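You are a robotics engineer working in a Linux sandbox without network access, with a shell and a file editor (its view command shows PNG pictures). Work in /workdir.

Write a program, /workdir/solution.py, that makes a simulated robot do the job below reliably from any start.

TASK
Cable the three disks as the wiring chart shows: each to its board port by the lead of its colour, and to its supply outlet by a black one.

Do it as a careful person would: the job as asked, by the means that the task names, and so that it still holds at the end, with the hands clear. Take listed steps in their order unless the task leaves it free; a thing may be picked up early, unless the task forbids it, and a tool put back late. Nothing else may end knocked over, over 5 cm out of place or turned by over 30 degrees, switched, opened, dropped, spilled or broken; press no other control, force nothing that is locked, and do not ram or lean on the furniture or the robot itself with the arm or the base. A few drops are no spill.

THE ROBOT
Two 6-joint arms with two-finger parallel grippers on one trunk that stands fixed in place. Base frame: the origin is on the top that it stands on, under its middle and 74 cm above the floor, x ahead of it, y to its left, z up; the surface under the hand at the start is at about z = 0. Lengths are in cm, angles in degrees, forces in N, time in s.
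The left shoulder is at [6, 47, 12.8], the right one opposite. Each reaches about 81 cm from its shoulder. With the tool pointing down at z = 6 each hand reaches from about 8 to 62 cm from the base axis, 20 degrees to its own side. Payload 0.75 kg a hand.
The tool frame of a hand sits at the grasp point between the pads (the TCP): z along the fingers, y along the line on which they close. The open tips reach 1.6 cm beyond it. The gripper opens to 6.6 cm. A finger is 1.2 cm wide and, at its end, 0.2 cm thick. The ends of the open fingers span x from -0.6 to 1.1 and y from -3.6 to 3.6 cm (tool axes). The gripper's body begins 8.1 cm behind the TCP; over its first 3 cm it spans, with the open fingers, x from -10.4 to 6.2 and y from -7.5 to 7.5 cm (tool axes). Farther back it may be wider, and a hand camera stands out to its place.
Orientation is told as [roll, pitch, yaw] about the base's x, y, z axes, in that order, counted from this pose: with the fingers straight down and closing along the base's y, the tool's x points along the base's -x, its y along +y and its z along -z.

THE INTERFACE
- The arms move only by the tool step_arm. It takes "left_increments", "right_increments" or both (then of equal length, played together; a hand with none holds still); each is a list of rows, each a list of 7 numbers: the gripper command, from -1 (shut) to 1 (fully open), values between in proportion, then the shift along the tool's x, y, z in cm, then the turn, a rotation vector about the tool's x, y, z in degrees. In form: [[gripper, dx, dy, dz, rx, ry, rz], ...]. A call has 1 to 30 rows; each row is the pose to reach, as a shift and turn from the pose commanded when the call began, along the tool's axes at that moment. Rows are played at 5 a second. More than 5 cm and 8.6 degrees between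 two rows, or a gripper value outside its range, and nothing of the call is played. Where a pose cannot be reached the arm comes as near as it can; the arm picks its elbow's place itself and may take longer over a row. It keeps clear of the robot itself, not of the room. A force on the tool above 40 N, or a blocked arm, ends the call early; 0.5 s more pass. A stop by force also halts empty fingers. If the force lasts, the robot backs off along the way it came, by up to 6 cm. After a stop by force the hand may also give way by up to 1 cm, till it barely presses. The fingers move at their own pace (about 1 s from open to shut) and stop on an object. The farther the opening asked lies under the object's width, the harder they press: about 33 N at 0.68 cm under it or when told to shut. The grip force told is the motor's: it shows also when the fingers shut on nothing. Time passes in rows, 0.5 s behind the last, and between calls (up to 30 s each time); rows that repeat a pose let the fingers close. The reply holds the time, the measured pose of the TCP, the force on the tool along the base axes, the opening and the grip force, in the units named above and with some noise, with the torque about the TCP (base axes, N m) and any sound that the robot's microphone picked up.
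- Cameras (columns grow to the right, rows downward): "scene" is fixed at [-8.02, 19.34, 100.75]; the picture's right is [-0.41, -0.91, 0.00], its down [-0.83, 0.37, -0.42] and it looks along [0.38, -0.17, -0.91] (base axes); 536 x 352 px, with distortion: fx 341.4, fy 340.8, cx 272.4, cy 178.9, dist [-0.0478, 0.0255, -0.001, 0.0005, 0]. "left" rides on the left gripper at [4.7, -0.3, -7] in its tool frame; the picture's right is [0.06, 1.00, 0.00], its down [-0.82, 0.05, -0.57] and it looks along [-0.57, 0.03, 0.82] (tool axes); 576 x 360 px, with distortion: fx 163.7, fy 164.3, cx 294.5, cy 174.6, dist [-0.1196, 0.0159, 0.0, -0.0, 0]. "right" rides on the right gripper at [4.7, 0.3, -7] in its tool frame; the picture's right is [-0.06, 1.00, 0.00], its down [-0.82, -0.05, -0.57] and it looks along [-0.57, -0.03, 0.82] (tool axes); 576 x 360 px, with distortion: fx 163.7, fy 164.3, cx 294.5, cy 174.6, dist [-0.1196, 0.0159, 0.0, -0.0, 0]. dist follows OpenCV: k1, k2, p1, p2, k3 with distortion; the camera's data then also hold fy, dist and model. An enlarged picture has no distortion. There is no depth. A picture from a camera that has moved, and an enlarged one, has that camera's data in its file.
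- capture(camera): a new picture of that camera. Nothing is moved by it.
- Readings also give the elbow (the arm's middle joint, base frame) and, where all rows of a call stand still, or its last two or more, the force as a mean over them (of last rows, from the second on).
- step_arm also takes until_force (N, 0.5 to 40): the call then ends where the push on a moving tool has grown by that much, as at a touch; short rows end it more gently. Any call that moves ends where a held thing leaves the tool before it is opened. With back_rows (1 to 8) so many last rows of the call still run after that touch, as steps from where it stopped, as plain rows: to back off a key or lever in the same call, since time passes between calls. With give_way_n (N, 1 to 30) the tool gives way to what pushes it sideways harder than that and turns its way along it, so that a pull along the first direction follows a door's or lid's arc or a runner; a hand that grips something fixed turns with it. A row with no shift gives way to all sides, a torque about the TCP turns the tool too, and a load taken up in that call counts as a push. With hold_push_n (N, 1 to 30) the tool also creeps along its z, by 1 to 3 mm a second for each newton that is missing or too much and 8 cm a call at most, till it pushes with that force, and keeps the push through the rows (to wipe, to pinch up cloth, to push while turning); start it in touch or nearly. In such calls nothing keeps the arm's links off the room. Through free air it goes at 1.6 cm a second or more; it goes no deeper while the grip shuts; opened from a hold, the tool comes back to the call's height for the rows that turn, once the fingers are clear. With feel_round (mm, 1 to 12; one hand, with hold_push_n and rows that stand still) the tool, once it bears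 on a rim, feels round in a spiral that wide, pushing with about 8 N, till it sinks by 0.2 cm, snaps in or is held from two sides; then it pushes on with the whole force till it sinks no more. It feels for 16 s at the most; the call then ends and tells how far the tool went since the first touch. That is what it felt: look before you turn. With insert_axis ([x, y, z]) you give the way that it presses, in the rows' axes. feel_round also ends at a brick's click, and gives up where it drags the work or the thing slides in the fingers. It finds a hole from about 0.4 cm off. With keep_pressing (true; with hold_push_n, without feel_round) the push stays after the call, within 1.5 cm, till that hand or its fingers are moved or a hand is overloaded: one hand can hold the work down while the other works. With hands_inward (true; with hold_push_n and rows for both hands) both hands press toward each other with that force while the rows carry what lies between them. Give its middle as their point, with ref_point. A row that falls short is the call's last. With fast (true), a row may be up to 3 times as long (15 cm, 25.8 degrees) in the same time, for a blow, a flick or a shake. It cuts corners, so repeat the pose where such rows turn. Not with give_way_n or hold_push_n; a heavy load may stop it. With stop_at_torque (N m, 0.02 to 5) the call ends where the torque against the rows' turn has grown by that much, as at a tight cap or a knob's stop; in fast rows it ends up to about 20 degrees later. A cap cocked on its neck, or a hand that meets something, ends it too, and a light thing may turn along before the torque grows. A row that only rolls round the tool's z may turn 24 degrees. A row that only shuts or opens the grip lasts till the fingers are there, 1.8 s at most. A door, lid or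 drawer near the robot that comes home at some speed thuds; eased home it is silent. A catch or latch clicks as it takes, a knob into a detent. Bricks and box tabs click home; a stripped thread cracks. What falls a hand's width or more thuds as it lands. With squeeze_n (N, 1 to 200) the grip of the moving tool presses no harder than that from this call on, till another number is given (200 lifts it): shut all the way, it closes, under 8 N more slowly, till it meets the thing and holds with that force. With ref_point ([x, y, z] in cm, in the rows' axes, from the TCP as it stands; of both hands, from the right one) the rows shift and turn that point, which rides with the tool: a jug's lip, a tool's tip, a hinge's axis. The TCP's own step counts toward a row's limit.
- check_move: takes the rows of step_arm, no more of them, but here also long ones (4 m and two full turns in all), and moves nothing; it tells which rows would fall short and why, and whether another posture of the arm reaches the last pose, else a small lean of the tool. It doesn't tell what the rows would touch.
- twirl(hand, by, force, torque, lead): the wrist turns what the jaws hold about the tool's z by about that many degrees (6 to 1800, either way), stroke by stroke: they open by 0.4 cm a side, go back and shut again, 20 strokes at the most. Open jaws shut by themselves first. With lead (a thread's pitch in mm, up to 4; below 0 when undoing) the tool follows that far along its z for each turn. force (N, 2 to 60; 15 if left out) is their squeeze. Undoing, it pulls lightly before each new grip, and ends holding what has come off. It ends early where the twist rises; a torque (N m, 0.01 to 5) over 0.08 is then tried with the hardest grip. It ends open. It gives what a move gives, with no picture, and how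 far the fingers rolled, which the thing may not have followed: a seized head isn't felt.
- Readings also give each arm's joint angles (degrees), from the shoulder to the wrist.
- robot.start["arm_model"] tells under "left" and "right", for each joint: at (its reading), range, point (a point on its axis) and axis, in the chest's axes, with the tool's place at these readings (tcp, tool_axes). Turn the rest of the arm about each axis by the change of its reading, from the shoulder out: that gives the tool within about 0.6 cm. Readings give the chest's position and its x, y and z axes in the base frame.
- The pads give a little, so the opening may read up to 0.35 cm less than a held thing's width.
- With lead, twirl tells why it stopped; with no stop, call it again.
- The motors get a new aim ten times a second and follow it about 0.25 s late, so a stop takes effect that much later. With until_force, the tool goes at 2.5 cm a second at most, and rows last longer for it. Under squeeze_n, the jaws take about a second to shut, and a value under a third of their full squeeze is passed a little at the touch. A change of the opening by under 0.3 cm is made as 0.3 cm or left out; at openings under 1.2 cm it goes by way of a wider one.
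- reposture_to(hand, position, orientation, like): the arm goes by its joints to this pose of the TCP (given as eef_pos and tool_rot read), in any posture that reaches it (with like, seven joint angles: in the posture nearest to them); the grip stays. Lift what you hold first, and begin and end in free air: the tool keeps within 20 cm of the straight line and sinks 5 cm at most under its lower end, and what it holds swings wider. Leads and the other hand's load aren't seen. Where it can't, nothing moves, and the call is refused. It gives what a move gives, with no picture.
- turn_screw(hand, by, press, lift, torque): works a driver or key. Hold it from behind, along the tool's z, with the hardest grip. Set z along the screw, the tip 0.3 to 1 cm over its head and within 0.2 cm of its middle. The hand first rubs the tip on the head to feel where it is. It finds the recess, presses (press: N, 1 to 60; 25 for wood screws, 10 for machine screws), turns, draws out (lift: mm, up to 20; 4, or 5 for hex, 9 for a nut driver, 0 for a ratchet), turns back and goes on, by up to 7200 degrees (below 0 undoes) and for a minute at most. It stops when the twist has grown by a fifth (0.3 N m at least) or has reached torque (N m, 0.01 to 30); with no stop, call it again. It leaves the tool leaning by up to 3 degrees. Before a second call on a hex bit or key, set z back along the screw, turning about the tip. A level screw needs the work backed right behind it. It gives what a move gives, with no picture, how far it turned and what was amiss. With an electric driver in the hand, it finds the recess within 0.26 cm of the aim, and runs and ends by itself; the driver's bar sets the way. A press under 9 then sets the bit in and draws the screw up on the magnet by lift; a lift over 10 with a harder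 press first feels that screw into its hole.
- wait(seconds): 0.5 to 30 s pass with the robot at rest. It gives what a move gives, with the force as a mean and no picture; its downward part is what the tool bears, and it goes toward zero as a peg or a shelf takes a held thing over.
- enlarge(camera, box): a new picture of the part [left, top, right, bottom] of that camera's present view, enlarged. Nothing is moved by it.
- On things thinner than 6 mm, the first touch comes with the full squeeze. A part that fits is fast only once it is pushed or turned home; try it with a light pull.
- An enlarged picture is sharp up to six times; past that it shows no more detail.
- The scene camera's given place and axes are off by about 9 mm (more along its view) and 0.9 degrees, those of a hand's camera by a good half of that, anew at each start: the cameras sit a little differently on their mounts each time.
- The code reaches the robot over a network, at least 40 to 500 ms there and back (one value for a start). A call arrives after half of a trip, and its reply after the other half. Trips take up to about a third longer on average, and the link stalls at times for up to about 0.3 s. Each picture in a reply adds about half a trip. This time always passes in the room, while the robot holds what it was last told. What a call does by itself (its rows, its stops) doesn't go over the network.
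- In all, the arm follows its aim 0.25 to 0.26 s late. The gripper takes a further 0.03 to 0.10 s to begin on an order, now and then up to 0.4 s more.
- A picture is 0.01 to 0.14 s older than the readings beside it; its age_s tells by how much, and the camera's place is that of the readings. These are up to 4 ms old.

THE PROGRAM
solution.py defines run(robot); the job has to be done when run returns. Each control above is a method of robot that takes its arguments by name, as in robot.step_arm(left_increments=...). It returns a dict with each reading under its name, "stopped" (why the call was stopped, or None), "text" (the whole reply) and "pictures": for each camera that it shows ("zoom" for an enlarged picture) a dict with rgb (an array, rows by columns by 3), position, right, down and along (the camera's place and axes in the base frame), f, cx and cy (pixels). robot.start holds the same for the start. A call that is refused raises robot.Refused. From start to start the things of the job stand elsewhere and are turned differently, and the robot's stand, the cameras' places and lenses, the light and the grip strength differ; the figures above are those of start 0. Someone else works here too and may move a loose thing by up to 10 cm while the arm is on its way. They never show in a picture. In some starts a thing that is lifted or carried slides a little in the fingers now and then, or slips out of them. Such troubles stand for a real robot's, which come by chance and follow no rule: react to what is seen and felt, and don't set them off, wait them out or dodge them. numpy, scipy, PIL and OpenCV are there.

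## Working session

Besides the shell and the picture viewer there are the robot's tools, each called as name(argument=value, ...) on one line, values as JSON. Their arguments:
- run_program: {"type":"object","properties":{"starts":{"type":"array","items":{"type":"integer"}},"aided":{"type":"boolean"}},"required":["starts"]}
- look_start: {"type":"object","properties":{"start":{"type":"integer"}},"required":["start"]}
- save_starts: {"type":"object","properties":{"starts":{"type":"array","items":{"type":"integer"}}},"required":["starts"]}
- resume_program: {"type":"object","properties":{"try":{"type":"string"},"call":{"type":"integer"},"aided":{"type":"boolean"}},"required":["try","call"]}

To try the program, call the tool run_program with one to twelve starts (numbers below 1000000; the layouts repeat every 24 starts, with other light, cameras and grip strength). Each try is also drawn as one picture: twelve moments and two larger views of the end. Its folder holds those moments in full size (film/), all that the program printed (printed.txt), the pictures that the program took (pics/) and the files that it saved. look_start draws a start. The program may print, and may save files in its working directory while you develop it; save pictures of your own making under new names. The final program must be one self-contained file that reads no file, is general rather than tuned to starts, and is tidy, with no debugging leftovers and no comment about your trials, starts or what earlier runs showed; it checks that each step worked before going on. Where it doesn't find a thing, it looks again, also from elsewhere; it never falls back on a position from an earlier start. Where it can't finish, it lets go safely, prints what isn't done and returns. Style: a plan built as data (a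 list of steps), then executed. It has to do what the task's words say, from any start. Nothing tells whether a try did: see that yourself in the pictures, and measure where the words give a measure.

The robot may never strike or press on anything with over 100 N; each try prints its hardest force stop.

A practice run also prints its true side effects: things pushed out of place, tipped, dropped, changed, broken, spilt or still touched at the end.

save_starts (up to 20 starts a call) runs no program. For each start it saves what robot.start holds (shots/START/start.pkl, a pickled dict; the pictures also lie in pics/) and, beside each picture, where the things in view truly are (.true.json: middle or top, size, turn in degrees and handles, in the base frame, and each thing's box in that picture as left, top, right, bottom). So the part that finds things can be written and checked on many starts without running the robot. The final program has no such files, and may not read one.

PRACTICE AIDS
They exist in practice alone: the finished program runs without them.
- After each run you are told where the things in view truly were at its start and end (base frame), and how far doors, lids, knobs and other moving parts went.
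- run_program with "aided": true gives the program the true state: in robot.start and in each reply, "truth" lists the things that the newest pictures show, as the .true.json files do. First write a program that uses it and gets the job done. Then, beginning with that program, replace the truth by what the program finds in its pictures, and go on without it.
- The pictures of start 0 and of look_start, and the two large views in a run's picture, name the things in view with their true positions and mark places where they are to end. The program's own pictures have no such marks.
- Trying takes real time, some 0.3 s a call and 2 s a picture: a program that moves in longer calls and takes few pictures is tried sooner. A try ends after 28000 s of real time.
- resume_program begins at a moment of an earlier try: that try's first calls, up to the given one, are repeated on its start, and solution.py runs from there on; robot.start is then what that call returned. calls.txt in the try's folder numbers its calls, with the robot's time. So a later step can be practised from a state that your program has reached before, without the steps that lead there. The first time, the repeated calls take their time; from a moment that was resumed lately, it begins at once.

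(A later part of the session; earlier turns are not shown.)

```bash
cd /workdir; cat src/75_taking.py
```

```text
# ---------------------------------------------------------------- taking hold of a lead

HELD_SPREAD = (0.3, 0.2, 0.3, 3 * DEG, 4 * DEG, 2 * DEG)
CLOSE_SPREAD = (0.5, 0.5, 0.5, 5 * DEG, 3 * DEG, 4 * DEG)
HANDED_SPREAD = (0.25, 0.25, 0.25, 2 * DEG, 3 * DEG, 2 * DEG)
HALF_TURN = pose(rotation=rot_z(math.pi))
# Shifts of a lifted plug along the tray's depth, away from the tray's middle, and upward.
SWINGS = ((12, 0, 0), (-12, 0, 0), (12, 0, 0), (-12, 0, 0), (0, 0, 1), (0, 17, 2), (11, 17, 2), (-11, 17, 2), (0, 15, 2), (0, 12, 7))


def gripping(slant=SLANT, depth=0.25, turned=False, back=1.95):
    """The hand's pose in the frame of a plug, with the pads on its narrow sides."""
    R = rot_y(-slant) @ rot_z(math.pi * turned)
    return pose(np.array([-depth, 0, -back]) - R[:, 2] * TIP, R)


GRIP = gripping()


def between_pads(grip):
    """The point on a plug's axis at which the pads bear on it."""
    return apply(grip, (0, 0, TIP - 0.2)) * (0, 0, 1)


def squared(place):
    """The pose in the hand of a plug at this place, once the pads have centred it."""
    pads = between_pads(inverse(place))
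    return pose(apply(place, pads) * (1, 0, 1), axes(place[:3, 2] * (1, 0, 1), (0, place[1, 1], 0))) @ pose(-pads)


def upright(middle, azimuth):
    """The pose of a plug with its nose down, for a hand that points toward the azimuth."""
    return pose(middle, pointing(azimuth, 0)) @ inverse(MIDDLE)


def backed(hand, distance):
    return hand @ pose((0, 0, -distance))


def raised(T, height):
    return shifted(T, UP * height)


def around(place, half):
    return apply(place @ MIDDLE, cube((0, 0, 0), half))


def reach(arm, hand):
    """The joint angles for a pose of the hand that is close by."""
    path = arm.track([hand], slack=0)
    if path is None:
        raise Trouble(f"the {arm.side} arm can't reach")
    return path[-1]


def straight_to(arm, hand, start):
    """Joint angles along a straight line from the pose start to the pose hand, or None."""
    paths = (arm.track([start], angles) for angles in arm.postures(hand))
    return next((path[::-1] for path in paths if path is not None), None)


def approach(arm, hand):
    """Joint angles along which the fingers come straight on to a pose, from as far back as they can; or None."""
    paths = (straight_to(arm, hand, backed(hand, distance)) for distance in (7, 4.5))
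    return next((path for path in paths if path is not None), None)


def ease(angles):
    """0 for postures well away from a straight elbow and a straight wrist, below 0 near them."""
    angles = np.atleast_2d(angles) / DEG
    return min(angles[:, 2].min() - 45, 0) / 8 + min(np.abs(angles[:, 4]).min() - 20, 0) / 10


def check_grip(arm, kind, state):
    """Feel that the fingers have shut on a plug's narrow sides."""
    if not (kind.nose_width if state == "pinched" else kind.width) - 0.33 < arm.width < kind.width + 0.1:
        raise Trouble(f"the {arm.side} hand has no good hold of the plug")


def check_hold(body, end):
    """See that the plug is in the fingers, and where. It may have slid or swivelled between the pads."""
    arm = end.arm
    check_grip(arm, end.kind, end.state)
    picture = body.peer(arm, around(end.plug, (0.6, 2.2, 2.3)))
    place, share = refit_plug(picture, end.colour, end.kind, end.plug, HELD_SPREAD, 0.9)
    pivot = arm.hand @ pose((0, 0, TIP - 0.3))
    for angle in (25, -25, 50, -50, 75, -75) * (share < 0.7):
        guess = pivot @ pose(rotation=rot_y(angle * DEG)) @ inverse(pivot) @ end.plug
        swivelled, better = refit_plug(picture, end.colour, end.kind, guess, HELD_SPREAD, 0.5)
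        if better - 0.15 > share:
            place, share = swivelled, better - 0.15
    note("hold", arm.width, share, difference(end.plug, place) / U6, apply(inverse(place) @ arm.hand, (0, 0, TIP)))
    if share < 0.4:
        raise Trouble(f"the plug isn't where the {arm.side} hand should have it")
    end.become(end.state, arm, inverse(arm.hand) @ place)


def at_rest(body, arm, end, place, error, spread=CLOSE_SPREAD):
    """The pose of a plug within error of place, once two sightings agree; else the mean of several."""
    seen = [place]
    for _ in range(6):
        picture = body.look(arm, around(seen[-1], (0.6, 1.8 + error, 1.8 + error)))
        place, share = refit_plug(picture, end.colour, end.kind, seen[-1], spread, error)
        note("close in", share, difference(seen[-1], place) / U6)
        if share < 0.4:
            raise Trouble("the plug isn't where it was")
        if np.linalg.norm(middle_of(place) - middle_of(seen[-1])) < 0.25:
            return place
        seen.append(place)
        error = max(error, 1.2)
        body.wait(0.7)
    return shifted(place, np.mean([middle_of(T) for T in seen[1:]], 0) - middle_of(place))


def on_table(body, arm, end, place, error):
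    """The pose of a plug that lies within error of place, no lower than the table allows."""
    place = at_rest(body, arm, end, place, error, LYING_SPREAD)
    lowest = end.kind.thickness / 2 - 0.1 + 0.05 * (body.room.doubt % 4)
    return raised(place, max(lowest - middle_of(place)[2], 0))


def in_other_hand(body, arm, end, place, error):
    """The pose of a plug that the other hand holds out; where it doesn't show clearly, as that hand has seen it."""
    picture = body.peer(arm, around(place, (0.6, 1.8 + error, 1.8 + error)))
    seen, share = refit_plug(picture, end.colour, end.kind, place, HANDED_SPREAD, 0.6)
    note("close in", share, difference(place, seen) / U6)
    return seen if share > 0.5 and np.linalg.norm(middle_of(seen) - middle_of(end.plug)) < 0.9 else place


def ease_off(body, arm):
    """Take the load off fingertips that bear on the table."""
    for _ in range(4):
        if arm.force[2] > 9 and apply(arm.hand, (0, 0, TIP))[2] < 1:
            note("ease", apply(arm.hand, (0, 0, TIP)), arm.force)
            body.play({arm: [reach(arm, raised(arm.hand_at(arm.aim), 0.05))]}, hold=1)


def close_in(body, arm, end, place, grip, locate):
    """Bring the open fingers to a plug, which locate finds again on the way, and shut them. Returns its pose."""
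    path = approach(arm, place @ grip)
    if path is None:
        raise Trouble(f"the {arm.side} arm can't reach the plug")
    body.travel({arm: path[0]})
    for distance, error in ((2.0, 1.5), (0.5, 0.9)):
        place = locate(body, arm, end, place, error)
        body.nudge(arm, backed(place @ grip, distance))
    body.nudge(arm, place @ grip, speed=0.4)
    ease_off(body, arm)
    note("at grasp", difference(place @ grip, arm.hand) / U6, arm.force)
    body.grip(arm, 0)
    return place


def withdraw(body, arm, opening, back=6, up=3):
    """Open the fingers and draw the hand back and then up, as far as that goes."""
    def free(way):
        path = arm.track(way, slack=0.3)
        if path is None:
            return False
        clear = body.room.clearance({arm: path})
        return clear.min() > min(clear[0] - 0.2, 0.5)

    body.grip(arm, opening)
    arm.load, hand = np.zeros(3), arm.hand_at(arm.aim)
    ways = [[backed(hand, far * back), raised(backed(hand, far * back), high * up)]
            for far in (1, 0.7, 0.4, 0.2) for high in (1, 0.6, 0.3, 0)]
    body.glide(arm, *next(filter(free, ways), ways[-1]), speed=2.0)


def carry(body, arm, choices):
    """Move a hand on straight lines through the first of these lists of poses that is in reach and free."""
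    for hands in choices:
        path = arm.track(hands, slack=0.5)
        if path is not None and len(path) > 3:
            clear = body.room.clearance({arm: path}, True)[3:]
            if (clear > min(clear[0] - 0.3, 1.5)).all():
                body.glide(arm, *hands)
                return True
    return False


def draw_clear(body, arm):
    """Raise a hand as high as it goes, and toward the robot, so that its lead comes out from among the wiring."""
    hand, back = arm.hand_at(arm.aim), -body.room.tray[:3, 0]
    carry(body, arm, ([raised(hand, np.clip(22 - hand[2, 3], 0, 8)), shifted(hand, UP * (height - hand[2, 3]) + back * shift)]
                      for height, shift in itertools.product(range(56, 23, -4), (6, 12, 18)) if height > hand[2, 3]))


def lift(body, end):
    """Raise a plug till the other end just leaves the table, and swing it there, so that a lead
    that lies across this one slides off. Then raise it some more."""
    arm, tray = end.arm, body.room.tray
    plug = arm.hand_at(arm.aim) @ end.place
    inward = unit((arm.chain.shoulder - plug[:3, 3]) * (1, 1, 0))
    rises = ([raised(plug, 4), pose(plug[:3, 3] + part * (inward * shift + UP * (CABLE + 1.6 + 4.5 * math.sin(tilt * DEG))),
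                                   plug[:3, :3] @ rot_y(part * tilt * DEG))]
             for part, shift, tilt in itertools.product((1, 0.75, 0.5, 0.3, 0.16), (0, 8, -8, 16), (50, 25, 0)))
    if not carry(body, arm, ([T @ inverse(end.place) for T in rise] for rise in rises)):
        raise Trouble(f"the {arm.side} arm can't lift the lead")
    top, side = arm.hand_at(arm.aim), np.sign(apply(inverse(tray), plug[:3, 3])[1])
    for x, y, z in SWINGS:
        carry(body, arm, ([shifted(top, tray[:3, :3] @ (part * x, part * side * y, z))] for part in (1, 0.7, 0.4, 0)))


def pick(body, lead, end, arm, plug, grip, state):
    """Pick a plug off the table, and lift it till the other one hangs."""
    rest(body, body.other(arm))
    arm.opening = end.kind.width + 1.4
    place = close_in(body, arm, end, plug.place, grip, on_table)
    end.become(state, arm, squared(inverse(arm.hand) @ place))
    lead.other(end).become("hanging")
    check_hold(body, end)
    lift(body, end)


def drag(body, lead, end, arm, hand, shift, opening):
    """Draw a lead to where there is more room."""
    rest(body, body.other(arm))
    arm.opening = opening
    close_in(body, arm, end, hand, np.eye(4), lambda *_: hand)
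    body.glide(arm, raised(hand, 3), raised(shifted(hand, shift), 3), raised(shifted(hand, shift), 1), speed=1.5)
    withdraw(body, arm, opening)


def dangling(body, end):
    """Joint angles, best first, in which a hand points down over the table, high enough for its lead to hang."""
    room, arm, found = body.room, end.arm, []
    for x, y, turn in itertools.product((-17, -21, -25), (6, 12, 18, 24), (0, -30, 30)):
        point = np.array([apply(room.tray, (x, 0, 0))[0], -arm.chain.sign * y, CABLE + 8])
        for angles in arm.postures(pose(point, pointing(turn * DEG - outward(arm), 8 * DEG)))[:1]:
            margin = min(room.distances(point * (1, 1, 0.2), True) - 6, point[0] - TABLE_EDGE - 10, 2)
            found.append((margin + ease(angles) - np.abs(angles - arm.aim).sum() / 2, angles))
    return room.best_first(found)[:5]


def overturning(arm, angles):
    """By how much more than half a turn a hand must roll to get to these angles, which may drape its cable over it."""
    return max(abs((angles - arm.aim)[3::2].sum()) - math.pi, 0)


def holding_up(end, point, azimuth):
    """Joint angles in which a hand holds its plug nose up, so that the other one hangs at a point and faces the azimuth."""
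    for tilt in np.array([30, 5, -20, 50, -45]) * DEG:
        top = pose(point + UP * (CABLE + 1.1 + 4.5 * math.cos(tilt)) - heading(azimuth) * 8.8 * math.sin(tilt),
                   pointing(azimuth, tilt - math.pi))
        for way in (top, top @ HALF_TURN):
            for angles in end.arm.postures(way @ inverse(end.place)):
                if end.unwound({end.arm: angles[None]}, point)[0] > 0:
                    return angles
    return None


def meeting_places(body, end):
    """Joint angles, best first, in which a hand lets the other end of its lead hang before the other
    hand, each with the pose that this plug should then have."""
    room, holder, taker, found = body.room, end.arm, body.other(end.arm), []
    for x, y, z, turn in itertools.product((-17, -21, -25), (0, 6, 12, 18, -8), (11, 17), (0, -20, 20, -40, 40)):
        point = np.array([apply(room.tray, (x, 0, 0))[0], holder.chain.sign * y, z])
        azimuth = outward(holder) + turn * DEG
        holds = holding_up(end, point, azimuth)
        takes = [taker.postures(upright(point, azimuth + k * DEG) @ GRIP) for k in (-25, 0, 25)]
        if holds is not None and all(takes):
            takes = np.array([postures[0] for postures in takes])
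            margin = min(room.clearance({taker: takes}, True).min(), room.distances(point) - 4,
                         room.clearance({holder: holds})[0] - 1.5, room.apart({holder: holds, taker: takes}).min() - 3)
            backdrop = room.backdrop(point + UP - heading(azimuth) * 0.6, point) if end.colour == "black" else 9
            merit = ease(takes) + ease(holds) + min(margin, 4) + min(backdrop, 9) / 3 - overturning(holder, holds)
            found.append((merit - abs(turn) / 40 - abs(y - 6) / 30 - z / 15, (holds, upright(point, azimuth))))
    return room.best_first(found)


def dangle(body, lead, end, choices):
    """Take the hand with this end to one of choices, pairs of its joint angles and of the pose that the other end gets."""
    reached = body.travel(*({end.arm: angles} for angles, _ in choices[:5]))[end.arm]
    lead.other(end).become("hanging", None, next(place for angles, place in choices if angles is reached))
    note("meeting", middle_of(lead.other(end).place), yaw_of(lead.other(end).place) / DEG, reached / DEG)
    body.wait(2)


def hold_high(body, end):
    """Hold a lead so high that it comes off any cable that it may have come to rest on."""
    arm, x = end.arm, apply(body.room.tray, (-17, 0, 0))[0]
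    postures = (holding_up(end, np.array([x, -arm.chain.sign * y, z]), outward(arm) + turn * DEG)
                for z, y, turn in itertools.product((27, 23), (8, 16), (0, -40, 40)))
    body.travel(*[{arm: angles} for angles in postures if angles is not None and overturning(arm, angles) < 1][:3])


def hang(body, lead, end):
    """Hold one end up so that the other hangs still before the other hand."""
    rest(body, body.other(end.arm))
    if end.plug[2, 2] < -0.5:
        body.travel(*({end.arm: angles} for angles in dangling(body, end)))
    if lead.failures[take]:
        attempt(hold_high, body, end)
    dangle(body, lead, end, meeting_places(body, end))


def find_hanging(body, end, arm):
    """Find a plug that hangs, from views with plain table behind it."""
    room, middle, azimuth = body.room, middle_of(end.place), yaw_of(end.place) + math.pi
    views, pictures, best = [], [], (0.0, None)
    for turn, pitch, distance in itertools.product(range(-80, 81, 20), (12, 25, 38, 50), (23, 28)):
        hand = arm.watching(middle, azimuth + turn * DEG, pitch * DEG, distance)
        angles, eye = body.free_posture(arm, [hand], 0.0), (hand @ arm.mount)[:3, 3]
        if angles is not None:
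            backdrop = room.backdrop(eye, middle) if end.colour == "black" else 9
            merit = min(backdrop, 9) - abs(turn) / 20 - abs(pitch - 34) / 9 - distance / 7
            views.append((merit, (angles, unit(eye - middle))))
    for angles, direction in room.best_first(views):
        if len(pictures) == 6 or best[0] > 0.4:
            break
        if all(direction @ unit(picture.camera[:3, 3] - middle) < math.cos(24 * DEG) for picture in pictures):
            half = 5 if len(pictures) < 3 else 8
            body.travel({arm: angles})
            pictures.append(body.look(arm, cube(middle, half)))
            space = grid(middle, [1.6 * half] * 3, half / 15)
            space = space[(space[:, 2] > 3) & (apply(inverse(room.tray), space)[:, 0] < -5)]
            for earlier in pictures[-3:-1]:
                found = hanging_plug([earlier, pictures[-1]], end.colour, end.kind, end.place, space)
                note("hanging", found[0], middle_of(found[1]) - middle, found[1][:3, 2], wrap(yaw_of(found[1]) - azimuth, math.pi) / DEG)
                best = max(best, found, key=lambda fit: fit[0])
            pictures[-1].e.update(hung=best[1], guess=end.place, colour=end.colour, hkind=end.kind.name)
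    if best[0] < 0.27:
        raise Trouble("the hanging plug is nowhere to be seen")
    return max(best[1], best[1] @ HALF_TURN, key=lambda place: access(body, arm, place) + place[:3, 0] @ end.place[:3, 0])


def access(body, arm, place):
    """How well a hand gets at a plug that hangs: above 0 where it does."""
    room, path = body.room, approach(arm, place @ GRIP)
    if path is None:
        return -9
    return min(room.clearance({arm: path}).min() - 1.5, room.apart({arm: path}).min() - 1.5, ease(path) + 1.6)


def find_in_reach(body, lead, end, arm):
    """Hang a plug before a hand and find it; if it faces an awkward way, turn it."""
    upper = lead.other(end)
    hang(body, lead, upper)
    for _ in range(3):
        place, found = find_hanging(body, end, arm), []
        if access(body, arm, place) > 0:
            return place
        rest(body, arm)
        for turn, point in itertools.product(range(-75, 76, 15), grid(middle_of(end.place) + UP, (0, 5, 3), 5)):
            about = pose(point, rot_z(turn * DEG)) @ pose(-middle_of(place))
            for angles in upper.arm.postures(about @ upper.arm.hand_at(upper.arm.aim))[:1]:
                merit = 3 * access(body, arm, about @ place) + ease(angles) - np.abs(angles - upper.arm.aim).sum() / 3
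                found.append((merit, (angles, about @ place)))
        dangle(body, lead, upper, body.room.best_first(found))
    raise Trouble(f"the {arm.side} arm can't get at the hanging plug")


def one_over_other(body, lead, upper):
    """Hold this end of a lead nose up, and the other one nose down a little over where it would hang."""
    room, lower, found = body.room, lead.other(upper), []
    for (angles, place), height in itertools.product(meeting_places(body, upper)[:12], (3, 6, 10, 14)):
        for posture in lower.arm.postures(raised(place, height) @ GRIP)[:1]:
            margin = room.margins({upper.arm: angles[None], lower.arm: posture[None]}).min()
            found.append((min(margin, 1) - height / 5 + ease(posture) + ease(angles), {upper.arm: angles, lower.arm: posture}))
    body.travel(*room.best_first(found)[:4])


def ways_to_turn(room, lead, end):
    """Joint angles, best first, before and after a half turn of a hand that points at the other end of its lead."""
    arm, target, found = end.arm, lead.other(end).anchor({})[0], []
    for pitch, turn, distance in itertools.product((50, 65, 35), (0, -20, 20, -40, 40), (12, 10)):
        hand = backed(pose(target, pointing(turn * DEG - outward(arm), pitch * DEG)), distance)
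        for before in arm.postures(hand @ HALF_TURN)[:1]:
            for after in arm.postures(hand, before):
                margins = room.margins({arm: np.linspace(before, after, 9)})
                if margins[:2].min() > -1.2:
                    found.append((min(margins.min(), 1) - abs(turn) / 60 - np.abs(after).sum() / 9, (before, after)))
    return room.best_first(found)


def turn_over(body, lead, end):
    """Turn a plug from nose up to nose down so that no cable winds round the fingers; if need be, where there is more room."""
    if not ways_to_turn(body.room, lead, end):
        note("elsewhere")
        one_over_other(body, lead, end)
    ways = ways_to_turn(body.room, lead, end)
    if not ways:
        raise Trouble(f"the {end.arm.side} arm can't turn its plug over")
    for angles in ways[0]:
        body.travel({end.arm: angles})


def take(body, lead, end, arm):
    """Take a plug that hangs from the other hand by the whole lead."""
    place = find_in_reach(body, lead, end, arm)
    arm.opening = end.kind.width + 2.6
    place = close_in(body, arm, end, place, GRIP, at_rest)
    end.become("held", arm, squared(inverse(arm.hand) @ place))
    check_hold(body, end)


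def handing_postures(body, lead, end, arm, state):
    """Joint angles, best first, in which a hand offers its plug to the other one.

    The hand at the cable's side is above the plug, and a cable from a socket is stretched out, so
    that it doesn't get to lie on that hand."""
    room, giver, other, grip, found = body.room, end.arm, lead.other(end), second_grip(end, state), []
    roll = HALF_TURN if (grip[0, 2] if state == "held" else end.place[2, 0]) > 0 else np.eye(4)
    if other.state == "seated":
        places = itertools.product((-2, -6, -10), other.socket[1, 3] + np.arange(-12, 13, 6), (17, 22, 27))
    else:
        places = itertools.product((-17, -22), np.arange(-12, 13, 6) - room.tray[1, 3], (34, 39))
    for place, turn, tilt in itertools.product(places, range(-75, 76, 25), (-15, 10, 35, 60, 85)):
        azimuth = turn * DEG + outward(giver if state == "held" else arm)
        plug = pose(apply(room.tray, place), lying(azimuth) @ rot_y(tilt * DEG)) @ roll
        gives, takes = giver.postures(plug @ inverse(end.place)), arm.postures(plug @ grip)
        goals = {giver: gives[0], arm: takes[0]} if gives and takes else {}
        retreats = [each.track([backed(each.hand_at(angles), 6)], angles) for each, angles in goals.items()]
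        if goals and all(retreat is not None for retreat in retreats):
            margin = min(room.clearance(goals)[0] - 2.5, room.clearance(goals, True)[0], lead.slack({giver: gives[0][None]}).min(),
                         room.apart({giver: gives[0], arm: retreats[1][-1]})[0])
            backdrop = room.backdrop((plug @ grip @ arm.mount)[:3, 3], middle_of(plug))
            merit = ease(gives[0]) + ease(takes[0]) + 2 * min(margin, 2) + min(backdrop, 6) / 3
            merit -= 8 * max((plug @ grip)[2, 2] - 0.2, 0) * (state == "held")
            if other.state == "seated":
                merit += min(np.linalg.norm(lead.chord({giver: gives[0]})), 17)
            found.append((merit - np.abs(gives[0] - giver.aim).sum() / 6, gives[0]))
    return room.best_first(found)


def second_grip(end, state):
    """The grip with which a hand takes a plug next to the fingers that have it."""
    backs = -apply(inverse(end.place), [(-0.55, 0, TIP), (0.55, 0, TIP)])[:, 2]
    if state == "pinched":
        return gripping(165 * DEG, 0.0, True, np.clip(backs.min() - 0.38, 0.5, 1.5))
    return gripping(end.best_slant, back=np.clip(backs.max() + 0.7, 1.95, 2.5))


def hand_over(body, lead, end, arm, state):
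    """Take a plug out of the other hand's fingers, which then let go."""
    giver = end.arm
    rest(body, arm)
    attempt(check_hold, body, end)
    if (end.place @ second_grip(end, state))[2, 2] > math.cos(102 * DEG):
        end.place = end.place @ HALF_TURN
    body.travel(*({giver: angles} for angles in handing_postures(body, lead, end, arm, state)[:5]))
    check_hold(body, end)
    note("handing", middle_of(end.plug), end.plug[:3, 2], giver.aim / DEG)
    if (end.place @ second_grip(end, state))[2, 2] > 0:
        raise Trouble("the plug has swivelled in the fingers")
    arm.opening = end.kind.width + 1.6
    place = close_in(body, arm, end, end.plug, second_grip(end, state), in_other_hand)
    note("against giver", difference(end.plug, place) / U6, arm.width)
    if 0.12 < arm.width - end.kind.width < 0.5:  # shut on the other hand's fingertips
        body.grip(arm, end.kind.width + 1.6)
        body.nudge(arm, shifted(arm.hand, place[:3, 2] * (0.35 if state == "pinched" else -0.35)), speed=0.4)
        body.grip(arm, 0)
        note("again", difference(place @ second_grip(end, state), arm.hand) / U6, arm.width)
    check_grip(arm, end.kind, state)
    end.become(state, arm, squared(inverse(arm.hand) @ place))
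    withdraw(body, giver, end.kind.width + 1.6, 8)
    rest(body, giver)
    check_hold(body, end)


def straighten(body, lead, end):
    """Draw a plug away from the other one till the cable is straight, for it keeps its bends."""
    arm, chord = end.arm, (end.anchor({}) - lead.other(end).anchor({}))[0]
    note("straighten", chord, end.plug[:3, 2], lead.other(end).plug[:3, 2])
    body.glide(arm, shifted(arm.hand_at(arm.aim), unit(chord) * (CABLE - 2 * STUB + 2.8) - chord), speed=1.0)
    note("straight", arm.force, lead.other(end).arm.force)
    snapshot(body)


def let_go(body, lead, end, arm):
    """Let go of one end, so that it hangs from the other hand or from the other end's socket."""
    keeper = lead.other(end)
    if keeper.arm:
        one_over_other(body, lead, keeper)
        attempt(straighten, body, lead, end)
    end.become("hanging" if keeper.arm else "loose")
    withdraw(body, arm, OPEN if keeper.arm else end.kind.width + 1.5)
    rest(body, arm)
```

```bash
cd /workdir; cat src/70_lead.py src/55_room.py; cat x14.py; cat xlib.py; cat build.sh
```

```text
# ---------------------------------------------------------------- leads

CABLE = 28.0  # from the back of one plug to the back of the other
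STUB = 3.0  # how far a cable runs on straight from a plug or from the fingers
SPAN = CABLE - 2 * STUB - 1  # the most that may lie between those straight parts
SLANT = 50 * DEG  # between the fingers and a plug that they hold


def seat(x, y, top):
    """The pose in the tray's frame of a plug that is home in the socket with its mouth here."""
    return pose((x, y, top - NOSE), pointing(0, 0))


def curve(a, from_a, b, from_b):
    """Points along a cable that leaves a and b in these directions, for rows of each."""
    t = np.linspace(0, 1, 15)[:, None, None]
    straight = (1 - t) ** 2 * (1 + 2 * t) * a + t ** 2 * (3 - 2 * t) * b
    bulge, size = 3 * t * (1 - t) * ((1 - t) * from_a + t * from_b), np.array([14.0])
    for _ in range(4):
        length = np.linalg.norm(np.diff(straight + size[:, None] * bulge, axis=0), axis=2).sum(0)
        size = np.clip(size + 0.9 * (CABLE - length), 0, 20)
    return (straight + size[:, None] * bulge).transpose(1, 0, 2)


def passing(arm, angles, cable):
    """The gap between an arm and a cable, for rows of joint angles and of points along the cable."""
    centres, radii = spheres(arm, angles)
    return (np.linalg.norm(centres[:, None] - cable[:, :, None], axis=3) - radii).min((1, 2))


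class End:
    """One end of a lead.

    Its state is lying, hanging, seated, held (so that it can be put in), pinched (near its nose),
    lifted (held in any other way) or loose (free while the other end is seated). place is the
    plug's pose: in the hand of the arm that has it, if there is one. best_slant is the slant of the
    fingers with which an arm gets the plug to its socket."""

    def __init__(self, name, colour, kind, socket):
        self.name, self.colour, self.kind, self.socket = name, colour, kind, socket
        self.best_slant = SLANT
        self.become("lying")

    def become(self, state, arm=None, place=None):
        self.state, self.arm, self.place = state, arm, place
        if arm is not None:
            arm.load = apply(place, (0, 0, -1))

    @property
    def plug(self):
        return self.place if self.arm is None else self.arm.hand @ self.place

    @property
    def slant(self):
        """The angle from the fingers' direction to the nose's, toward the camera's side."""
        return math.atan2(self.place[0, 2], self.place[2, 2])

    def anchor(self, paths, stub=STUB):
        """The point from which the cable runs free, at each row of paths."""
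        point = apply(self.place, (0, 0, -LENGTH - stub))
        if self.arm is None:
            return point[None]
        _, _, tcp, R = self.arm.chain.links(np.atleast_2d(paths.get(self.arm, self.arm.aim)))
        return tcp + R @ apply(self.arm.bend, point)

    def unwound(self, paths, target, cone=52):
        """How far the cable, led to target, is from winding round the fingers at each row of paths,
        and from the cone of so many degrees that the hand takes up behind them."""
        _, _, tcp, R = self.arm.chain.links(np.atleast_2d(paths.get(self.arm, self.arm.aim)))
        away = ((target - tcp)[:, None] @ R)[:, 0] * (np.sign(self.slant), 1, 1)
        away /= np.linalg.norm(away, axis=1, keepdims=True) + 1e-6
        winding = rot_y(np.linspace(abs(self.slant) + 12 * DEG, 162 * DEG, 6))[:, :, 2]
        return np.minimum(np.arccos((away @ winding.T).max(1)) / DEG - 32, np.arccos(-away[:, 2]) / DEG - cone) / 5


class Lead:
    """A lead, with its end for the disk first."""

    def __init__(self, room, *ends):
        self.room, self.ends, self.colour = room, ends, ends[0].colour
        self.name = f"the {self.colour} lead from {ends[0].name} to {ends[1].name}"
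        self.failures = collections.Counter()

    def other(self, end):
        return self.ends[end is self.ends[0]]

    @property
    def fitted(self):
        return all(end.state == "seated" for end in self.ends)

    @property
    def lying(self):
        return all(end.state == "lying" for end in self.ends)

    def settle(self):
        """Give each end that is neither held nor seated the state that follows from the other end's."""
        for end in self.ends:
            other = self.other(end)
            if not (end.arm or end.state == "seated"):
                end.become("hanging" if other.arm else "loose" if other.state == "seated" else "lying")

    def cable(self, paths):
        """Points along the cable at each row of paths, while both ends are held or seated."""
        (a, b), (a1, b1) = ([end.anchor(paths, stub) for end in self.ends] for stub in (0, 1))
        return curve(a, a1 - a, b, b1 - b)

    def chord(self, angles):
        """From where the cable runs free at the disk's end to where it does at the other."""
        return self.ends[1].anchor(angles)[0] - self.ends[0].anchor(angles)[0]

    def stage(self, goals, part):
        """Joint angles of both arms, this part of the way to goals, at which the cable has swung round
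        by that part and is still stretched out."""
        def split(angles):
            return dict(zip(goals, angles.reshape(2, 6)))

        chords, shares = np.array([self.chord({}), self.chord(goals)]), np.array([1 - part, part])
        lengths = np.linalg.norm(chords, axis=1)
        chord = unit(shares / lengths @ chords) * (shares @ lengths)
        plain = np.concatenate([shares @ [arm.aim, goal] for arm, goal in goals.items()])
        plain[4::6] = np.copysign(np.maximum(np.abs(plain[4::6]), 2 * STRAIGHT_WRIST), plain[4::6])
        weights = np.tile([6, 6, 6, 60, 60, 60], 2)
        return split(least_squares(lambda angles: np.r_[self.chord(split(angles)) - chord, weights * (angles - plain)], plain).x)

    def arch(self):
        """Boxes in the tray's frame in which the cable stands when both ends are seated."""
        points = apply(inverse(self.room.tray), self.cable({})[0, 3:-3:2])
        return [(x - 2.2, x + 2.2, y - 2.2, y + 2.2, 0, max(z + 2, 20)) for x, y, z in points]

    def slack(self, paths):
        """Margins, each for all rows of paths, against the lead's being taut, caught or wound round a hand."""
        margins = [np.full(len(next(iter(paths.values()))), 9.0)]
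        fixed = [end for end in self.ends if end.arm or end.state == "seated"]
        if len(fixed) == 2:
            a, b, cable = *(end.anchor(paths) for end in fixed), self.cable(paths)
            if any(end.arm in paths for end in fixed):
                span = np.linalg.norm(b - a, axis=1)
                margins += [SPAN - span, span - 7] + [end.unwound(paths, target, 60) for end, target in zip(fixed, (b, a)) if end.arm]
        elif fixed and fixed[0].arm:
            a = fixed[0].anchor(paths)
            b = a - UP * (CABLE + LENGTH - STUB)
            cable = np.linspace(a, b, 12, axis=1)
            if fixed[0].arm in paths:
                margins += [self.room.distances(np.maximum(b, (-99, -99, 5)), True) - 4, b[:, 2] - 3,
                            fixed[0].unwound(paths, b)]
        else:
            return np.array(margins)
        margins += [passing(arm, paths[arm], cable) - 3 for arm in set(paths) - {end.arm for end in fixed}]
        return np.array(np.broadcast_arrays(*margins))


def leads_for(room, wiring):
    """The leads, by disk and kind, for wiring, which tells each disk's colour, board port and supply outlet."""
    leads = {}
    for disk, (colour, port, outlet) in wiring.items():
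        y = DISK_Y[disk - 1]
        leads[disk, "data"] = Lead(room, End(f"the data socket of disk {disk}", colour, DATA, seat(DISK_X, y + 1.8, 11.99)),
                                   End(f"board port {port}", colour, DATA, seat(0, PORT_Y[port - 1], 2.65)))
        leads[disk, "power"] = Lead(room, End(f"the power socket of disk {disk}", "black", WIDE, seat(DISK_X, y - 1.4, 11.99)),
                                    End(f"supply outlet {outlet}", "black", THICK, seat(-2.05, OUTLET_Y[outlet - 1], 7.96)))
    return leads


# ---------------------------------------------------------------- free space

# Boxes that the arms keep out of: in the tray's frame, and in the base frame while that is unknown.
ON_TRAY = [PLATE[:5] + (BOARD[5],), HEAT_SINK, SUPPLY, (8.1, 9.7, -14.3, 14.3, 0, 12.0)]
BEHIND_TRAY = [(14.5, 60, -35, 28, 0, 14), (19, 60, -35, 28, 0, 24), (24, 60, -35, 28, 0, 36)]
UNKNOWN = [(12, 80, -45, 25, 0, 13), (45, 80, -45, 25, 0, 24), (50, 80, -45, 25, 0, 36)]
POLE = (np.zeros(3), np.array([-23.3, 0, 60]), 5.8)
TABLE_EDGE = -5.0


def hand_spheres(opening):
    """Spheres (x, y, z, radius) in the tool's axes that together stand for the hand."""
    y = opening / 2
    half = [(x, y + out, z, r) for width, out, z, r in (
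        (0.4, 0.1, 1.4, 0.2), (0.9, 0.4, -0.2, 0.4), (1.4, 0.8, -2.2, 0.7), (2.0, 1.3, -4.8, 1.0))
        for x in (-width, width)]
    half += [(x, y, z, 0.8) for y in (1.4, 4.2, 6.9) for x, z in ((-1.6, -7.9), (1.6, -7.9), (-2.4, -9.3), (2.4, -9.3))]
    half += [(-10.9, 1.1, -11.0, 1.1), (-7.8, 1.1, -12.2, 1.4), (-10.4, 1.1, -13.4, 1.3), (0, 1, -13, 4), (0, 1, -18, 4)]
    return np.array(half + [(x, -y, z, r) for x, y, z, r in half] + [(5.1, 0, -8.1, 1.1)])


def spheres(arm, angles, opening=None):
    """The centres of the spheres that stand for an arm, for rows of joint angles, and their radii.

    The hand is taken as it is, or as empty if an opening is given."""
    elbow, wrist, tcp, R = arm.chain.links(angles)
    hand = hand_spheres(opening) if opening else np.vstack([hand_spheres(max(arm.width, arm.opening)), (*arm.load, 0.3)])
    t = np.linspace(0.2, 1, 5)[:, None]
    centres = [tcp[:, None] + apply(arm.bend, hand[:, :3]) @ R.transpose(0, 2, 1),
               elbow[:, None] + t * (wrist - elbow)[:, None],
               arm.chain.shoulder + t * (elbow - arm.chain.shoulder)[:, None]]
    return np.concatenate(centres, 1), np.r_[hand[:, 3], [4.2] * 10]


def box_distances(boxes, points):
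    boxes = np.asarray(boxes, float)
    beyond = np.maximum(boxes[:, 0::2] - points[..., None, :], points[..., None, :] - boxes[:, 1::2])
    return (np.linalg.norm(np.maximum(beyond, 0), axis=-1) + np.minimum(beyond.max(-1), 0)).min(-1)


class Room:
    """Tells how far the arms are from the furniture and from each other, and finds ways for them."""

    def __init__(self, arms):
        self.arms, self.tray, self.chart, self.wiring, self.lead = arms, None, None, [], None
        self.feet, self.posts = ([(x - r, x + r, y - r, y + r, 0, top) for r, top in sizes for x, y, _ in (
            arm.chain.shoulder for arm in arms)] for sizes in ([(9, 2)], [(6, 17), (3, 90)]))
        self.random, self.doubt = np.random.default_rng(0), 0

    def vaguely(self, value):
        """A cost or merit, blurred after troubles so that other choices get their turn."""
        return self.random.normal(value, 0.3 * min(self.doubt, 3))

    def best_first(self, options):
        """What follows the merit in each option, by falling merit."""
        return [option[1] for option in sorted(options, key=lambda option: self.vaguely(-option[0]))]

    def distances(self, points, wiring=False):
        """From points to the nearest thing that stands on the table."""
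        foot, top, radius = POLE
        along = np.clip((points - foot) @ unit(top - foot), 0, None)
        pole = np.linalg.norm(points - foot - along[..., None] * unit(top - foot), axis=-1) - radius
        things = [(np.eye(4), self.feet + UNKNOWN * (self.tray is None))]
        if self.tray is not None:
            things.append((self.tray, ON_TRAY + self.wiring * wiring + BEHIND_TRAY * (self.chart is None)))
        if self.chart is not None:
            things += [(self.chart, [STAND]), (self.chart @ CARD, [SHEET])]
        return np.min([pole] + [box_distances(boxes, apply(inverse(place), points)) for place, boxes in things], axis=0)

    def backdrop(self, eye, point):
        """By how much the line of sight misses dark things beyond a point."""
        ray = unit(point - eye)
        line = point + np.linspace(0.1, 1, 10)[:, None] * ray * point[2] / max(-ray[2], point[2] / 60)
        feet = np.array([arm.chain.shoulder for arm in self.arms]) * (1, 1, 0.5)
        return min(self.distances(line).min(), np.linalg.norm(line[:, None] - feet, axis=2).min() - 12,
                   line[-1, 0] - TABLE_EDGE + line[-1, 2])

    def clearance(self, paths, wiring=False, opening=None):
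        """The least gap to the table and the things on it at each row of paths, a dict of rows of
        joint angles for the arms that move."""
        gaps = []
        for arm, rows in paths.items():
            centres, radii = spheres(arm, np.atleast_2d(rows), opening)
            gaps += [(np.minimum(self.distances(centres, wiring), centres[..., 2]) - radii).min(1),
                     (box_distances(self.posts, centres[:, :-10]) - radii[:-10]).min(1)]
        return np.min(gaps, axis=0)

    def apart(self, paths):
        """The least gap between the arms at each row of paths."""
        (a, ra), (b, rb) = (spheres(arm, np.atleast_2d(paths.get(arm, arm.aim))) for arm in self.arms)
        square = (a * a).sum(2)[:, :, None] + (b * b).sum(2)[:, None] - 2 * a @ b.transpose(0, 2, 1)
        return (np.sqrt(np.maximum(square, 0)) - ra[:, None] - rb).min((1, 2))

    def margins(self, paths):
        """By how much the arms are clear of things, each other and the wiring, and the lead in hand is at ease."""
        clear = self.clearance(paths) - 2.5
        return np.vstack([clear, self.apart(paths) - 2.5, self.clearance(paths, True) if self.wiring else clear,
                          self.lead.slack(paths) if self.lead else clear])

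    def way(self, goals):
        """Corners of a free way to goals, a dict of joint angles; None if there is none.

        Random trees grow from both ends till they meet. Near its ends a way needs no more room than
        there is. A wrist may be straight only in passing."""
        arms, weights = list(goals), np.tile([45, 45, 35, 14, 20, 10], len(goals))
        start, end, low, high = (np.concatenate(rows) * weights for rows in zip(*(
            (arm.aim, goals[arm], JOINT_LOW + JOINT_MARGIN + arm.offsets, JOINT_HIGH - JOINT_MARGIN + arm.offsets)
            for arm in arms)))

        def split(rows):
            return dict(zip(arms, np.split(np.array(rows) / weights, len(arms), axis=1)))

        def free_part(a, b):
            """The rows on the line from a to b up to the first that isn't free, and whether that is all of them."""
            rows = np.linspace(a, b, int(np.linalg.norm(b - a) / 1.5) + 2)
            away = np.linalg.norm(rows[:, None] - [start, end], axis=2)
            free = (self.margins(split(rows)) > np.minimum((ends[:, None] + 0.08 * away).min(2), 0) - 0.3).all(0)
            for arm, angles in split(rows).items():
                turns = np.abs(angles[-1] - angles[0])
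                free &= (np.abs(angles[:, 4] - arm.offsets[4]) > STRAIGHT_WRIST) | (turns[4] >= 0.5 * turns.max())
            return (rows, True) if free.all() else (rows[:free.argmin()], False)

        def grow(tree, target, reach):
            """Extend the branch that ends nearest to target. Returns it, and whether it has got there."""
            branch = tree[np.linalg.norm([branch[-1] for branch in tree] - target, axis=1).argmin()]
            rows, whole = free_part(branch[-1], branch[-1] + (target - branch[-1]) * min(
                1, reach / (np.linalg.norm(target - branch[-1]) + 1e-9)))
            if whole or len(rows) > 2:
                branch = branch + [rows[-1 if whole else -2]]
                tree.append(branch)
            return branch, whole

        def shortened(corners):
            for _ in range(60 * (len(corners) > 2)):
                at = np.sort(self.random.uniform(-0.3, len(corners) - 0.7, 2).clip(0, len(corners) - 1))
                a, b = rows_at(at, corners)
                if math.ceil(at[1]) - math.floor(at[0]) > 1 and free_part(a, b)[1]:
                    corners = corners[:math.ceil(at[0])] + [a, b] + corners[math.floor(at[1]) + 1:]
            return split(corners)

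        ends, trees = self.margins(split([start, end])), ([[start]], [[end]])
        if ends[:2, 1].min() < -2.5:
            return None
        if free_part(start, end)[1]:
            return split([start, end])
        for turn in range(1200):
            target = start + (end - start) * self.random.uniform() + self.random.normal(0, min(5 + turn / 12, 30), len(start))
            branch, _ = grow(trees[turn % 2], np.clip(target, low, high), 20)
            other, met = grow(trees[1 - turn % 2], branch[-1], math.inf)
            if met:
                return shortened((branch + other[-2::-1])[::-1 if turn % 2 else 1])
        return None


G0=TABLE_GRIPS
_scan2=scan_table; KEEP=[lambda p:True]
def scan_table(body,*a):
    _scan2(body,*a); body.plugs=[p for p in body.plugs if p.colour!='black' or KEEP[0](middle_of(p.place))] or body.plugs
def trials(body):
    global TABLE_GRIPS
    Y,B,R=(2,'data'),(1,'power'),(1,'data'); F9,T9,T11,T13=[(g,) for g in G0[-4:]]
    cases={(32.2,-7.3):([(Y,T9),(B,T9)],lambda p:p[0]<20),(26.4,-6.3):([(Y,F9),(B,F9)],lambda p:p[0]>40),(28.3,-26.6):([(Y,G0),(R,G0)],lambda p:True),
      (27.9,0.5):([(Y,T11),(B,T13)],lambda p:True),(34.3,-5.0):([(Y,F9),(B,T11)],lambda p:True),(36.8,0.3):([(Y,G0[5:6]),(B,G0[6:7])],lambda p:True)}
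    todo,KEEP[0]=cases[min(cases,key=lambda c:np.linalg.norm(body.room.tray[:2,3]-c))]
    for key,TABLE_GRIPS in todo:
        note('CASE',key,TABLE_GRIPS[:1]); fit_lead(body,key); print(key,body.leads[key].fitted)
    raise Enough
JOB=[(survey,),(trials,)]; CAP=720


import pickle,time,os
np.set_printoptions(precision=2,suppress=True,linewidth=200)
LOG=[]; TAG=['']; NOW=[0.0]; BODY=[None]; T0=time.time()
U6=np.array([1,1,1,DEG,DEG,DEG])
def clock(): return f't={NOW[0]:.0f} real={time.time()-T0:.0f} cpu={time.process_time():.0f}'
def wrap(a, period=2 * math.pi): return (a + period / 2) % period - period / 2
_call=Body.call
def call(self,control,**a):
    BODY[0]=self; r=_call(self,control,**a); NOW[0]=r.get('t',NOW[0]); self.last=r; CALLS[0]+=1
    for l in r['text'].split('\n'):
        if l.startswith('heard'): (note if l=='heard: snap' else print)(l,TAG[0])
    if NOW[0]>CAP: raise Enough
    return r
class Enough(BaseException): pass
CAP=2400
Body.call=call
_look=Body.peer
def look(self,arm,*a,**k):
    p=_look(self,arm,*a,**k)
    LOG.append(dict(side=arm.side,reading=arm.reading,joints=arm.joints,width=arm.width,camera=p.camera,hand=arm.hand,t=NOW[0],
        data=dict(png=cv2.imencode('.png',np.asarray(p.rgb,np.uint8))[1],f=p.f,cx=p.centre[0],cy=p.centre[1]),covered=np.packbits(p.covered),tag=TAG[0],truth=self.last.get('truth')))
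    p.e=LOG[-1]; return p
Body.peer=look
LAY=[None]
def dump(body,name='log.pkl'):
    pickle.dump(dict(log=LOG,tray=body.room.tray,chart=body.room.chart,layout=LAY[0],arms={a.side:dict(offsets=a.offsets,bend=a.bend,mount=a.mount,given=a.given_mount) for a in body.arms}),open(name,'wb'))
NOTES=open('notes.txt','w'); _print=print; CALLS=[0]
def note(*a): _print(f'{NOW[0]:.0f}/{CALLS[0]}/{len(LOG)}',*[round(float(x),2) if isinstance(x,(float,np.floating)) else x for x in a],file=NOTES,flush=True)
def print(*a): note('!!',*a); _print(f'{NOW[0]:.0f}',*[str(x).replace('the ','').replace(' socket of','')[:150] for x in a])
def snapshot(body,trouble=False):
    lens=body.robot.start['pictures']['scene']; p=apply(inverse(camera_pose(lens)),apply(body.room.tray,(-4,0,10))); u,v=p[:2]/p[2]*lens['f']+(lens['cx'],lens['cy'])
    u,v=np.clip(u,140,396),np.clip(v,92,260)
    r=body.robot.enlarge(camera='scene',box=[u-140,v-92,u+140,v+92]); CALLS[0]+=1
    cv2.imwrite(f'snap_{NOW[0]:04.0f}_{TAG[0]}.jpg',np.asarray(r['pictures']['zoom']['rgb'],np.uint8)[...,::-1])
    note('TRUTH',' '.join(t['name'][:3]+':'+','.join(f'{x:.0f}' if k<2 else f'{x:.1f}' for k,x in enumerate(apply(inverse(body.room.tray),t['centre']))) for t in r.get('truth') or [] if 'plug' in t['name']))
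_refit=refit_plug
def refit_plug(picture,colour,kind,guess,spread,error):
    r=_refit(picture,colour,kind,guess,spread,error); picture.e.update(kind=kind.name,sunk=len(kind.outlines)==1,guess=guess,place=r[0],share=r[1],colour=colour); return r
_scan=scan_table
def scan_table(body,*a):
    TAG[0]='scan'; _scan(body,*a)
    note('SCAN',clock(),[(p.colour[:3]+p.kind.name[0],round(p.score,2),round(float(p.crowding),2),*middle_of(p.place)[:2].round().tolist()) for p in body.plugs])
    if LAY[0] is None:
        LAY[0]=(body.room.tray,body.room.chart,[]); note('TRAY',body.room.tray[:3,3],yaw_of(body.room.tray)/DEG)
    LAY[0][2].extend((p.score,p.colour,p.kind.name,p.place) for p in body.plugs)
_run=run
def run(robot):
    watchdog(4900)
    try: _run(robot)
    except (Enough,KeyboardInterrupt): print('ENOUGH')
    finally: print('END',clock(),dict(BODY[0].heard)); dump(BODY[0])
#!/bin/sh
# build.sh [experiment.py]: concatenates the sources (and an experiment that overrides run) to solution.py
cd /workdir; cat src/[0-9][0-9]_*.py "$@" > solution.py; python3 -m py_compile solution.py
```

```bash
cd /workdir; ls runs | tail -14; sed -n 1,40p runs/045_start481/printed.txt | cut -c1-220; grep -n "def attempt" -B6 -A14 src/*.py | cut -c1-200; cat strip.py; cat ed.py
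```

```text
044_start381
044_start382
045_start481
045_start482
045_start484
045_start487
045_start488
045_start489
045_start493
045_start495
045_start497
045_start498
045_start500
045_start503
1312 red lead from data disk 1 to board port 1: plug has slid in fingers
1325 heard: pop let_go
1575 The plug has come out of board port 2.
1592 heard: pop unplug
1657 yellow lead from data disk 2 to board port 2: hanging plug is nowhere to be seen
1745 yellow lead from data disk 2 to board port 2: plug isn't where it was
1824 yellow lead from data disk 2 to board port 2: stopped in row 6 (right hand): held thing left tool; commanded pose is now measured one
1826 check_hold: right hand has no good hold of plug
1826 check_grip: right hand has no good hold of plug
1848 yellow lead from data disk 2 to board port 2: stopped in row 21 (left hand): force on tool passed its limit at 108 N (readings are from after stop); c
1861 yellow lead from data disk 2 to board port 2: stopped in row 4 (left hand): force on tool passed its limit at 127 N (readings are from after stop); co
1872 yellow lead from data disk 2 to board port 2: stopped in row 2 (left hand): force on tool passed its limit at 99 N (readings are from after stop); com
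1884 get_in_step: stopped (left hand): force on tool passed its limit at 97 N (readings are from after stop); commanded pose is now measured one
1886 yellow lead from data disk 2 to board port 2: stopped in row 4 (left hand): force on tool passed its limit at 115 N (readings are from after stop); co
1898 yellow lead from data disk 2 to board port 2: stopped in row 2 (left hand): force on tool passed its limit at 99 N (readings are from after stop); com
1908 yellow lead from data disk 2 to board port 2: stopped in row 2 (left hand): force on tool passed its limit at 107 N (readings are from after stop); co
1921 get_in_step: stopped (left hand): force on tool passed its limit at 97 N (readings are from after stop); commanded pose is now measured one
1922 travel: stopped in row 3 (left hand): force on tool passed its limit at 122 N (readings are from after stop); commanded pose is now measured one
1924 withdraw: stopped in row 1 (left hand): force on tool passed its limit at 98 N (readings are from after stop); commanded pose is now measured one
1927 rest: stopped in row 4 (left hand): force on tool passed its limit at 101 N (readings are from after stop); commanded pose is now measured one
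1928 get_in_step: stopped (left hand): force on tool passed its limit at 97 N (readings are from after stop); commanded pose is now measured one
1931 inspect: stopped in row 3 (left hand): force on tool passed its limit at 99 N (readings are from after stop); commanded pose is now measured one
1932 get_in_step: stopped (left hand): force on tool passed its limit at 97 N (readings are from after stop); commanded pose is now measured one
1936 inspect: stopped in row 4 (left hand): force on tool passed its limit at 101 N (readings are from after stop); commanded pose is now measured one
1937 get_in_step: stopped (left hand): force on tool passed its limit at 97 N (readings are from after stop); commanded pose is now measured one
1940 inspect: stopped in row 2 (left hand): force on tool passed its limit at 97 N (readings are from after stop); commanded pose is now measured one
1945 yellow lead from data disk 2 to board port 2: stopped in row 5 (left hand): force on tool passed its limit at 112 N (readings are from after stop); co
1949 withdraw: stopped in row 2 (left hand): force on tool passed its limit at 98 N (readings are from after stop); commanded pose is now measured one
1953 rest: stopped in row 4 (left hand): force on tool passed its limit at 100 N (readings are from after stop); commanded pose is now measured one
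1958 yellow lead from data disk 2 to board port 2: stopped in row 5 (left hand): force on tool passed its limit at 111 N (readings are from after stop); co
1962 withdraw: stopped in row 2 (left hand): force on tool passed its limit at 97 N (readings are from after stop); commanded pose is now measured one
1964 rest: stopped in row 4 (left hand): force on tool passed its limit at 102 N (readings are from after stop); commanded pose is now measured one
1968 get_in_step: stopped (left hand): force on tool passed its limit at 97 N (readings are from after stop); commanded pose is now measured one
1969 yellow lead from data disk 2 to board port 2: stopped in row 2 (left hand): force on tool passed its limit at 99 N (readings are from after stop); com
1972 withdraw: stopped in row 1 (left hand): force on tool passed its limit at 97 N (readings are from after stop); commanded pose is now measured one
1974 rest: stopped in row 4 (left hand): force on tool passed its limit at 100 N (readings are from after stop); commanded pose is now measured one
1978 yellow lead from data disk 2 to board port 2: stopped in row 4 (left hand): force on tool passed its limit at 106 N (readings are from after stop); co
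1981 withdraw: stopped in row 1 (left hand): force on tool passed its limit at 97 N (readings are from after stop); commanded pose is now measured one
1986 rest: stopped in row 4 (left hand): force on tool passed its limit at 103 N (readings are from after stop); commanded pose is now measured one
1991 yellow lead from data disk 2 to board port 2: stopped in row 5 (left hand): force on tool passed its limit at 111 N (readings are from after stop); co
src/10_geometry.py-20-
src/10_geometry.py-21-
src/10_geometry.py-22-class Trouble(Exception):
src/10_geometry.py-23-    """A step did not work."""
src/10_geometry.py-24-
src/10_geometry.py-25-
src/10_geometry.py:26:def attempt(action, *arguments):
src/10_geometry.py-27-    """Tells whether an action went through without trouble."""
src/10_geometry.py-28-    try:
src/10_geometry.py-29-        action(*arguments)
src/10_geometry.py-30-    except Trouble as trouble:
src/10_geometry.py-31-        print(f"{action.__name__}: {trouble}")
src/10_geometry.py-32-        return False
src/10_geometry.py-33-    return True
src/10_geometry.py-34-
src/10_geometry.py-35-
src/10_geometry.py-36-# ---------------------------------------------------------------- geometry
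src/10_geometry.py-37-
src/10_geometry.py-38-def unit(v):
src/10_geometry.py-39-    v = np.asarray(v, float)
src/10_geometry.py-40-    return v / np.linalg.norm(v)
"""Builds the final solution.py: the sources without the development hooks."""
import glob,re,py_compile
out=[]
for f in sorted(glob.glob('/workdir/src/[0-9][0-9]_*.py')):
    lines=[l for l in open(f).read().strip('\n').split('\n')
           if not re.match(r'\s*(note\(|TAG\[0\]|snapshot\(|pictures?(\[-1\])?\.e\.update)',l)]
    out.append('\n'.join(lines))
text='\n\n\n'.join(out)+'\n'
assert not re.search(r'\bnote\(|U6|LOG|TAG|clock\(|snapshot|\.e\.',text)
open('/workdir/solution.py','w').write(text); py_compile.compile('/workdir/solution.py',doraise=True)
def sub(f,a,b):
    f='/workdir/src/'+f+'.py' if not f.endswith('.py') else f
    s=open(f).read(); assert s.count(a)>=1,(f,a); open(f,'w').write(s.replace(a,b))
def cut(f,a,b,new):
    f='/workdir/src/'+f+'.py' if not f.endswith('.py') else f
    s=open(f).read(); i=s.index(a); j=s.index(b,i+1) if b else len(s); open(f,'w').write(s[:i]+new+s[j:])
```

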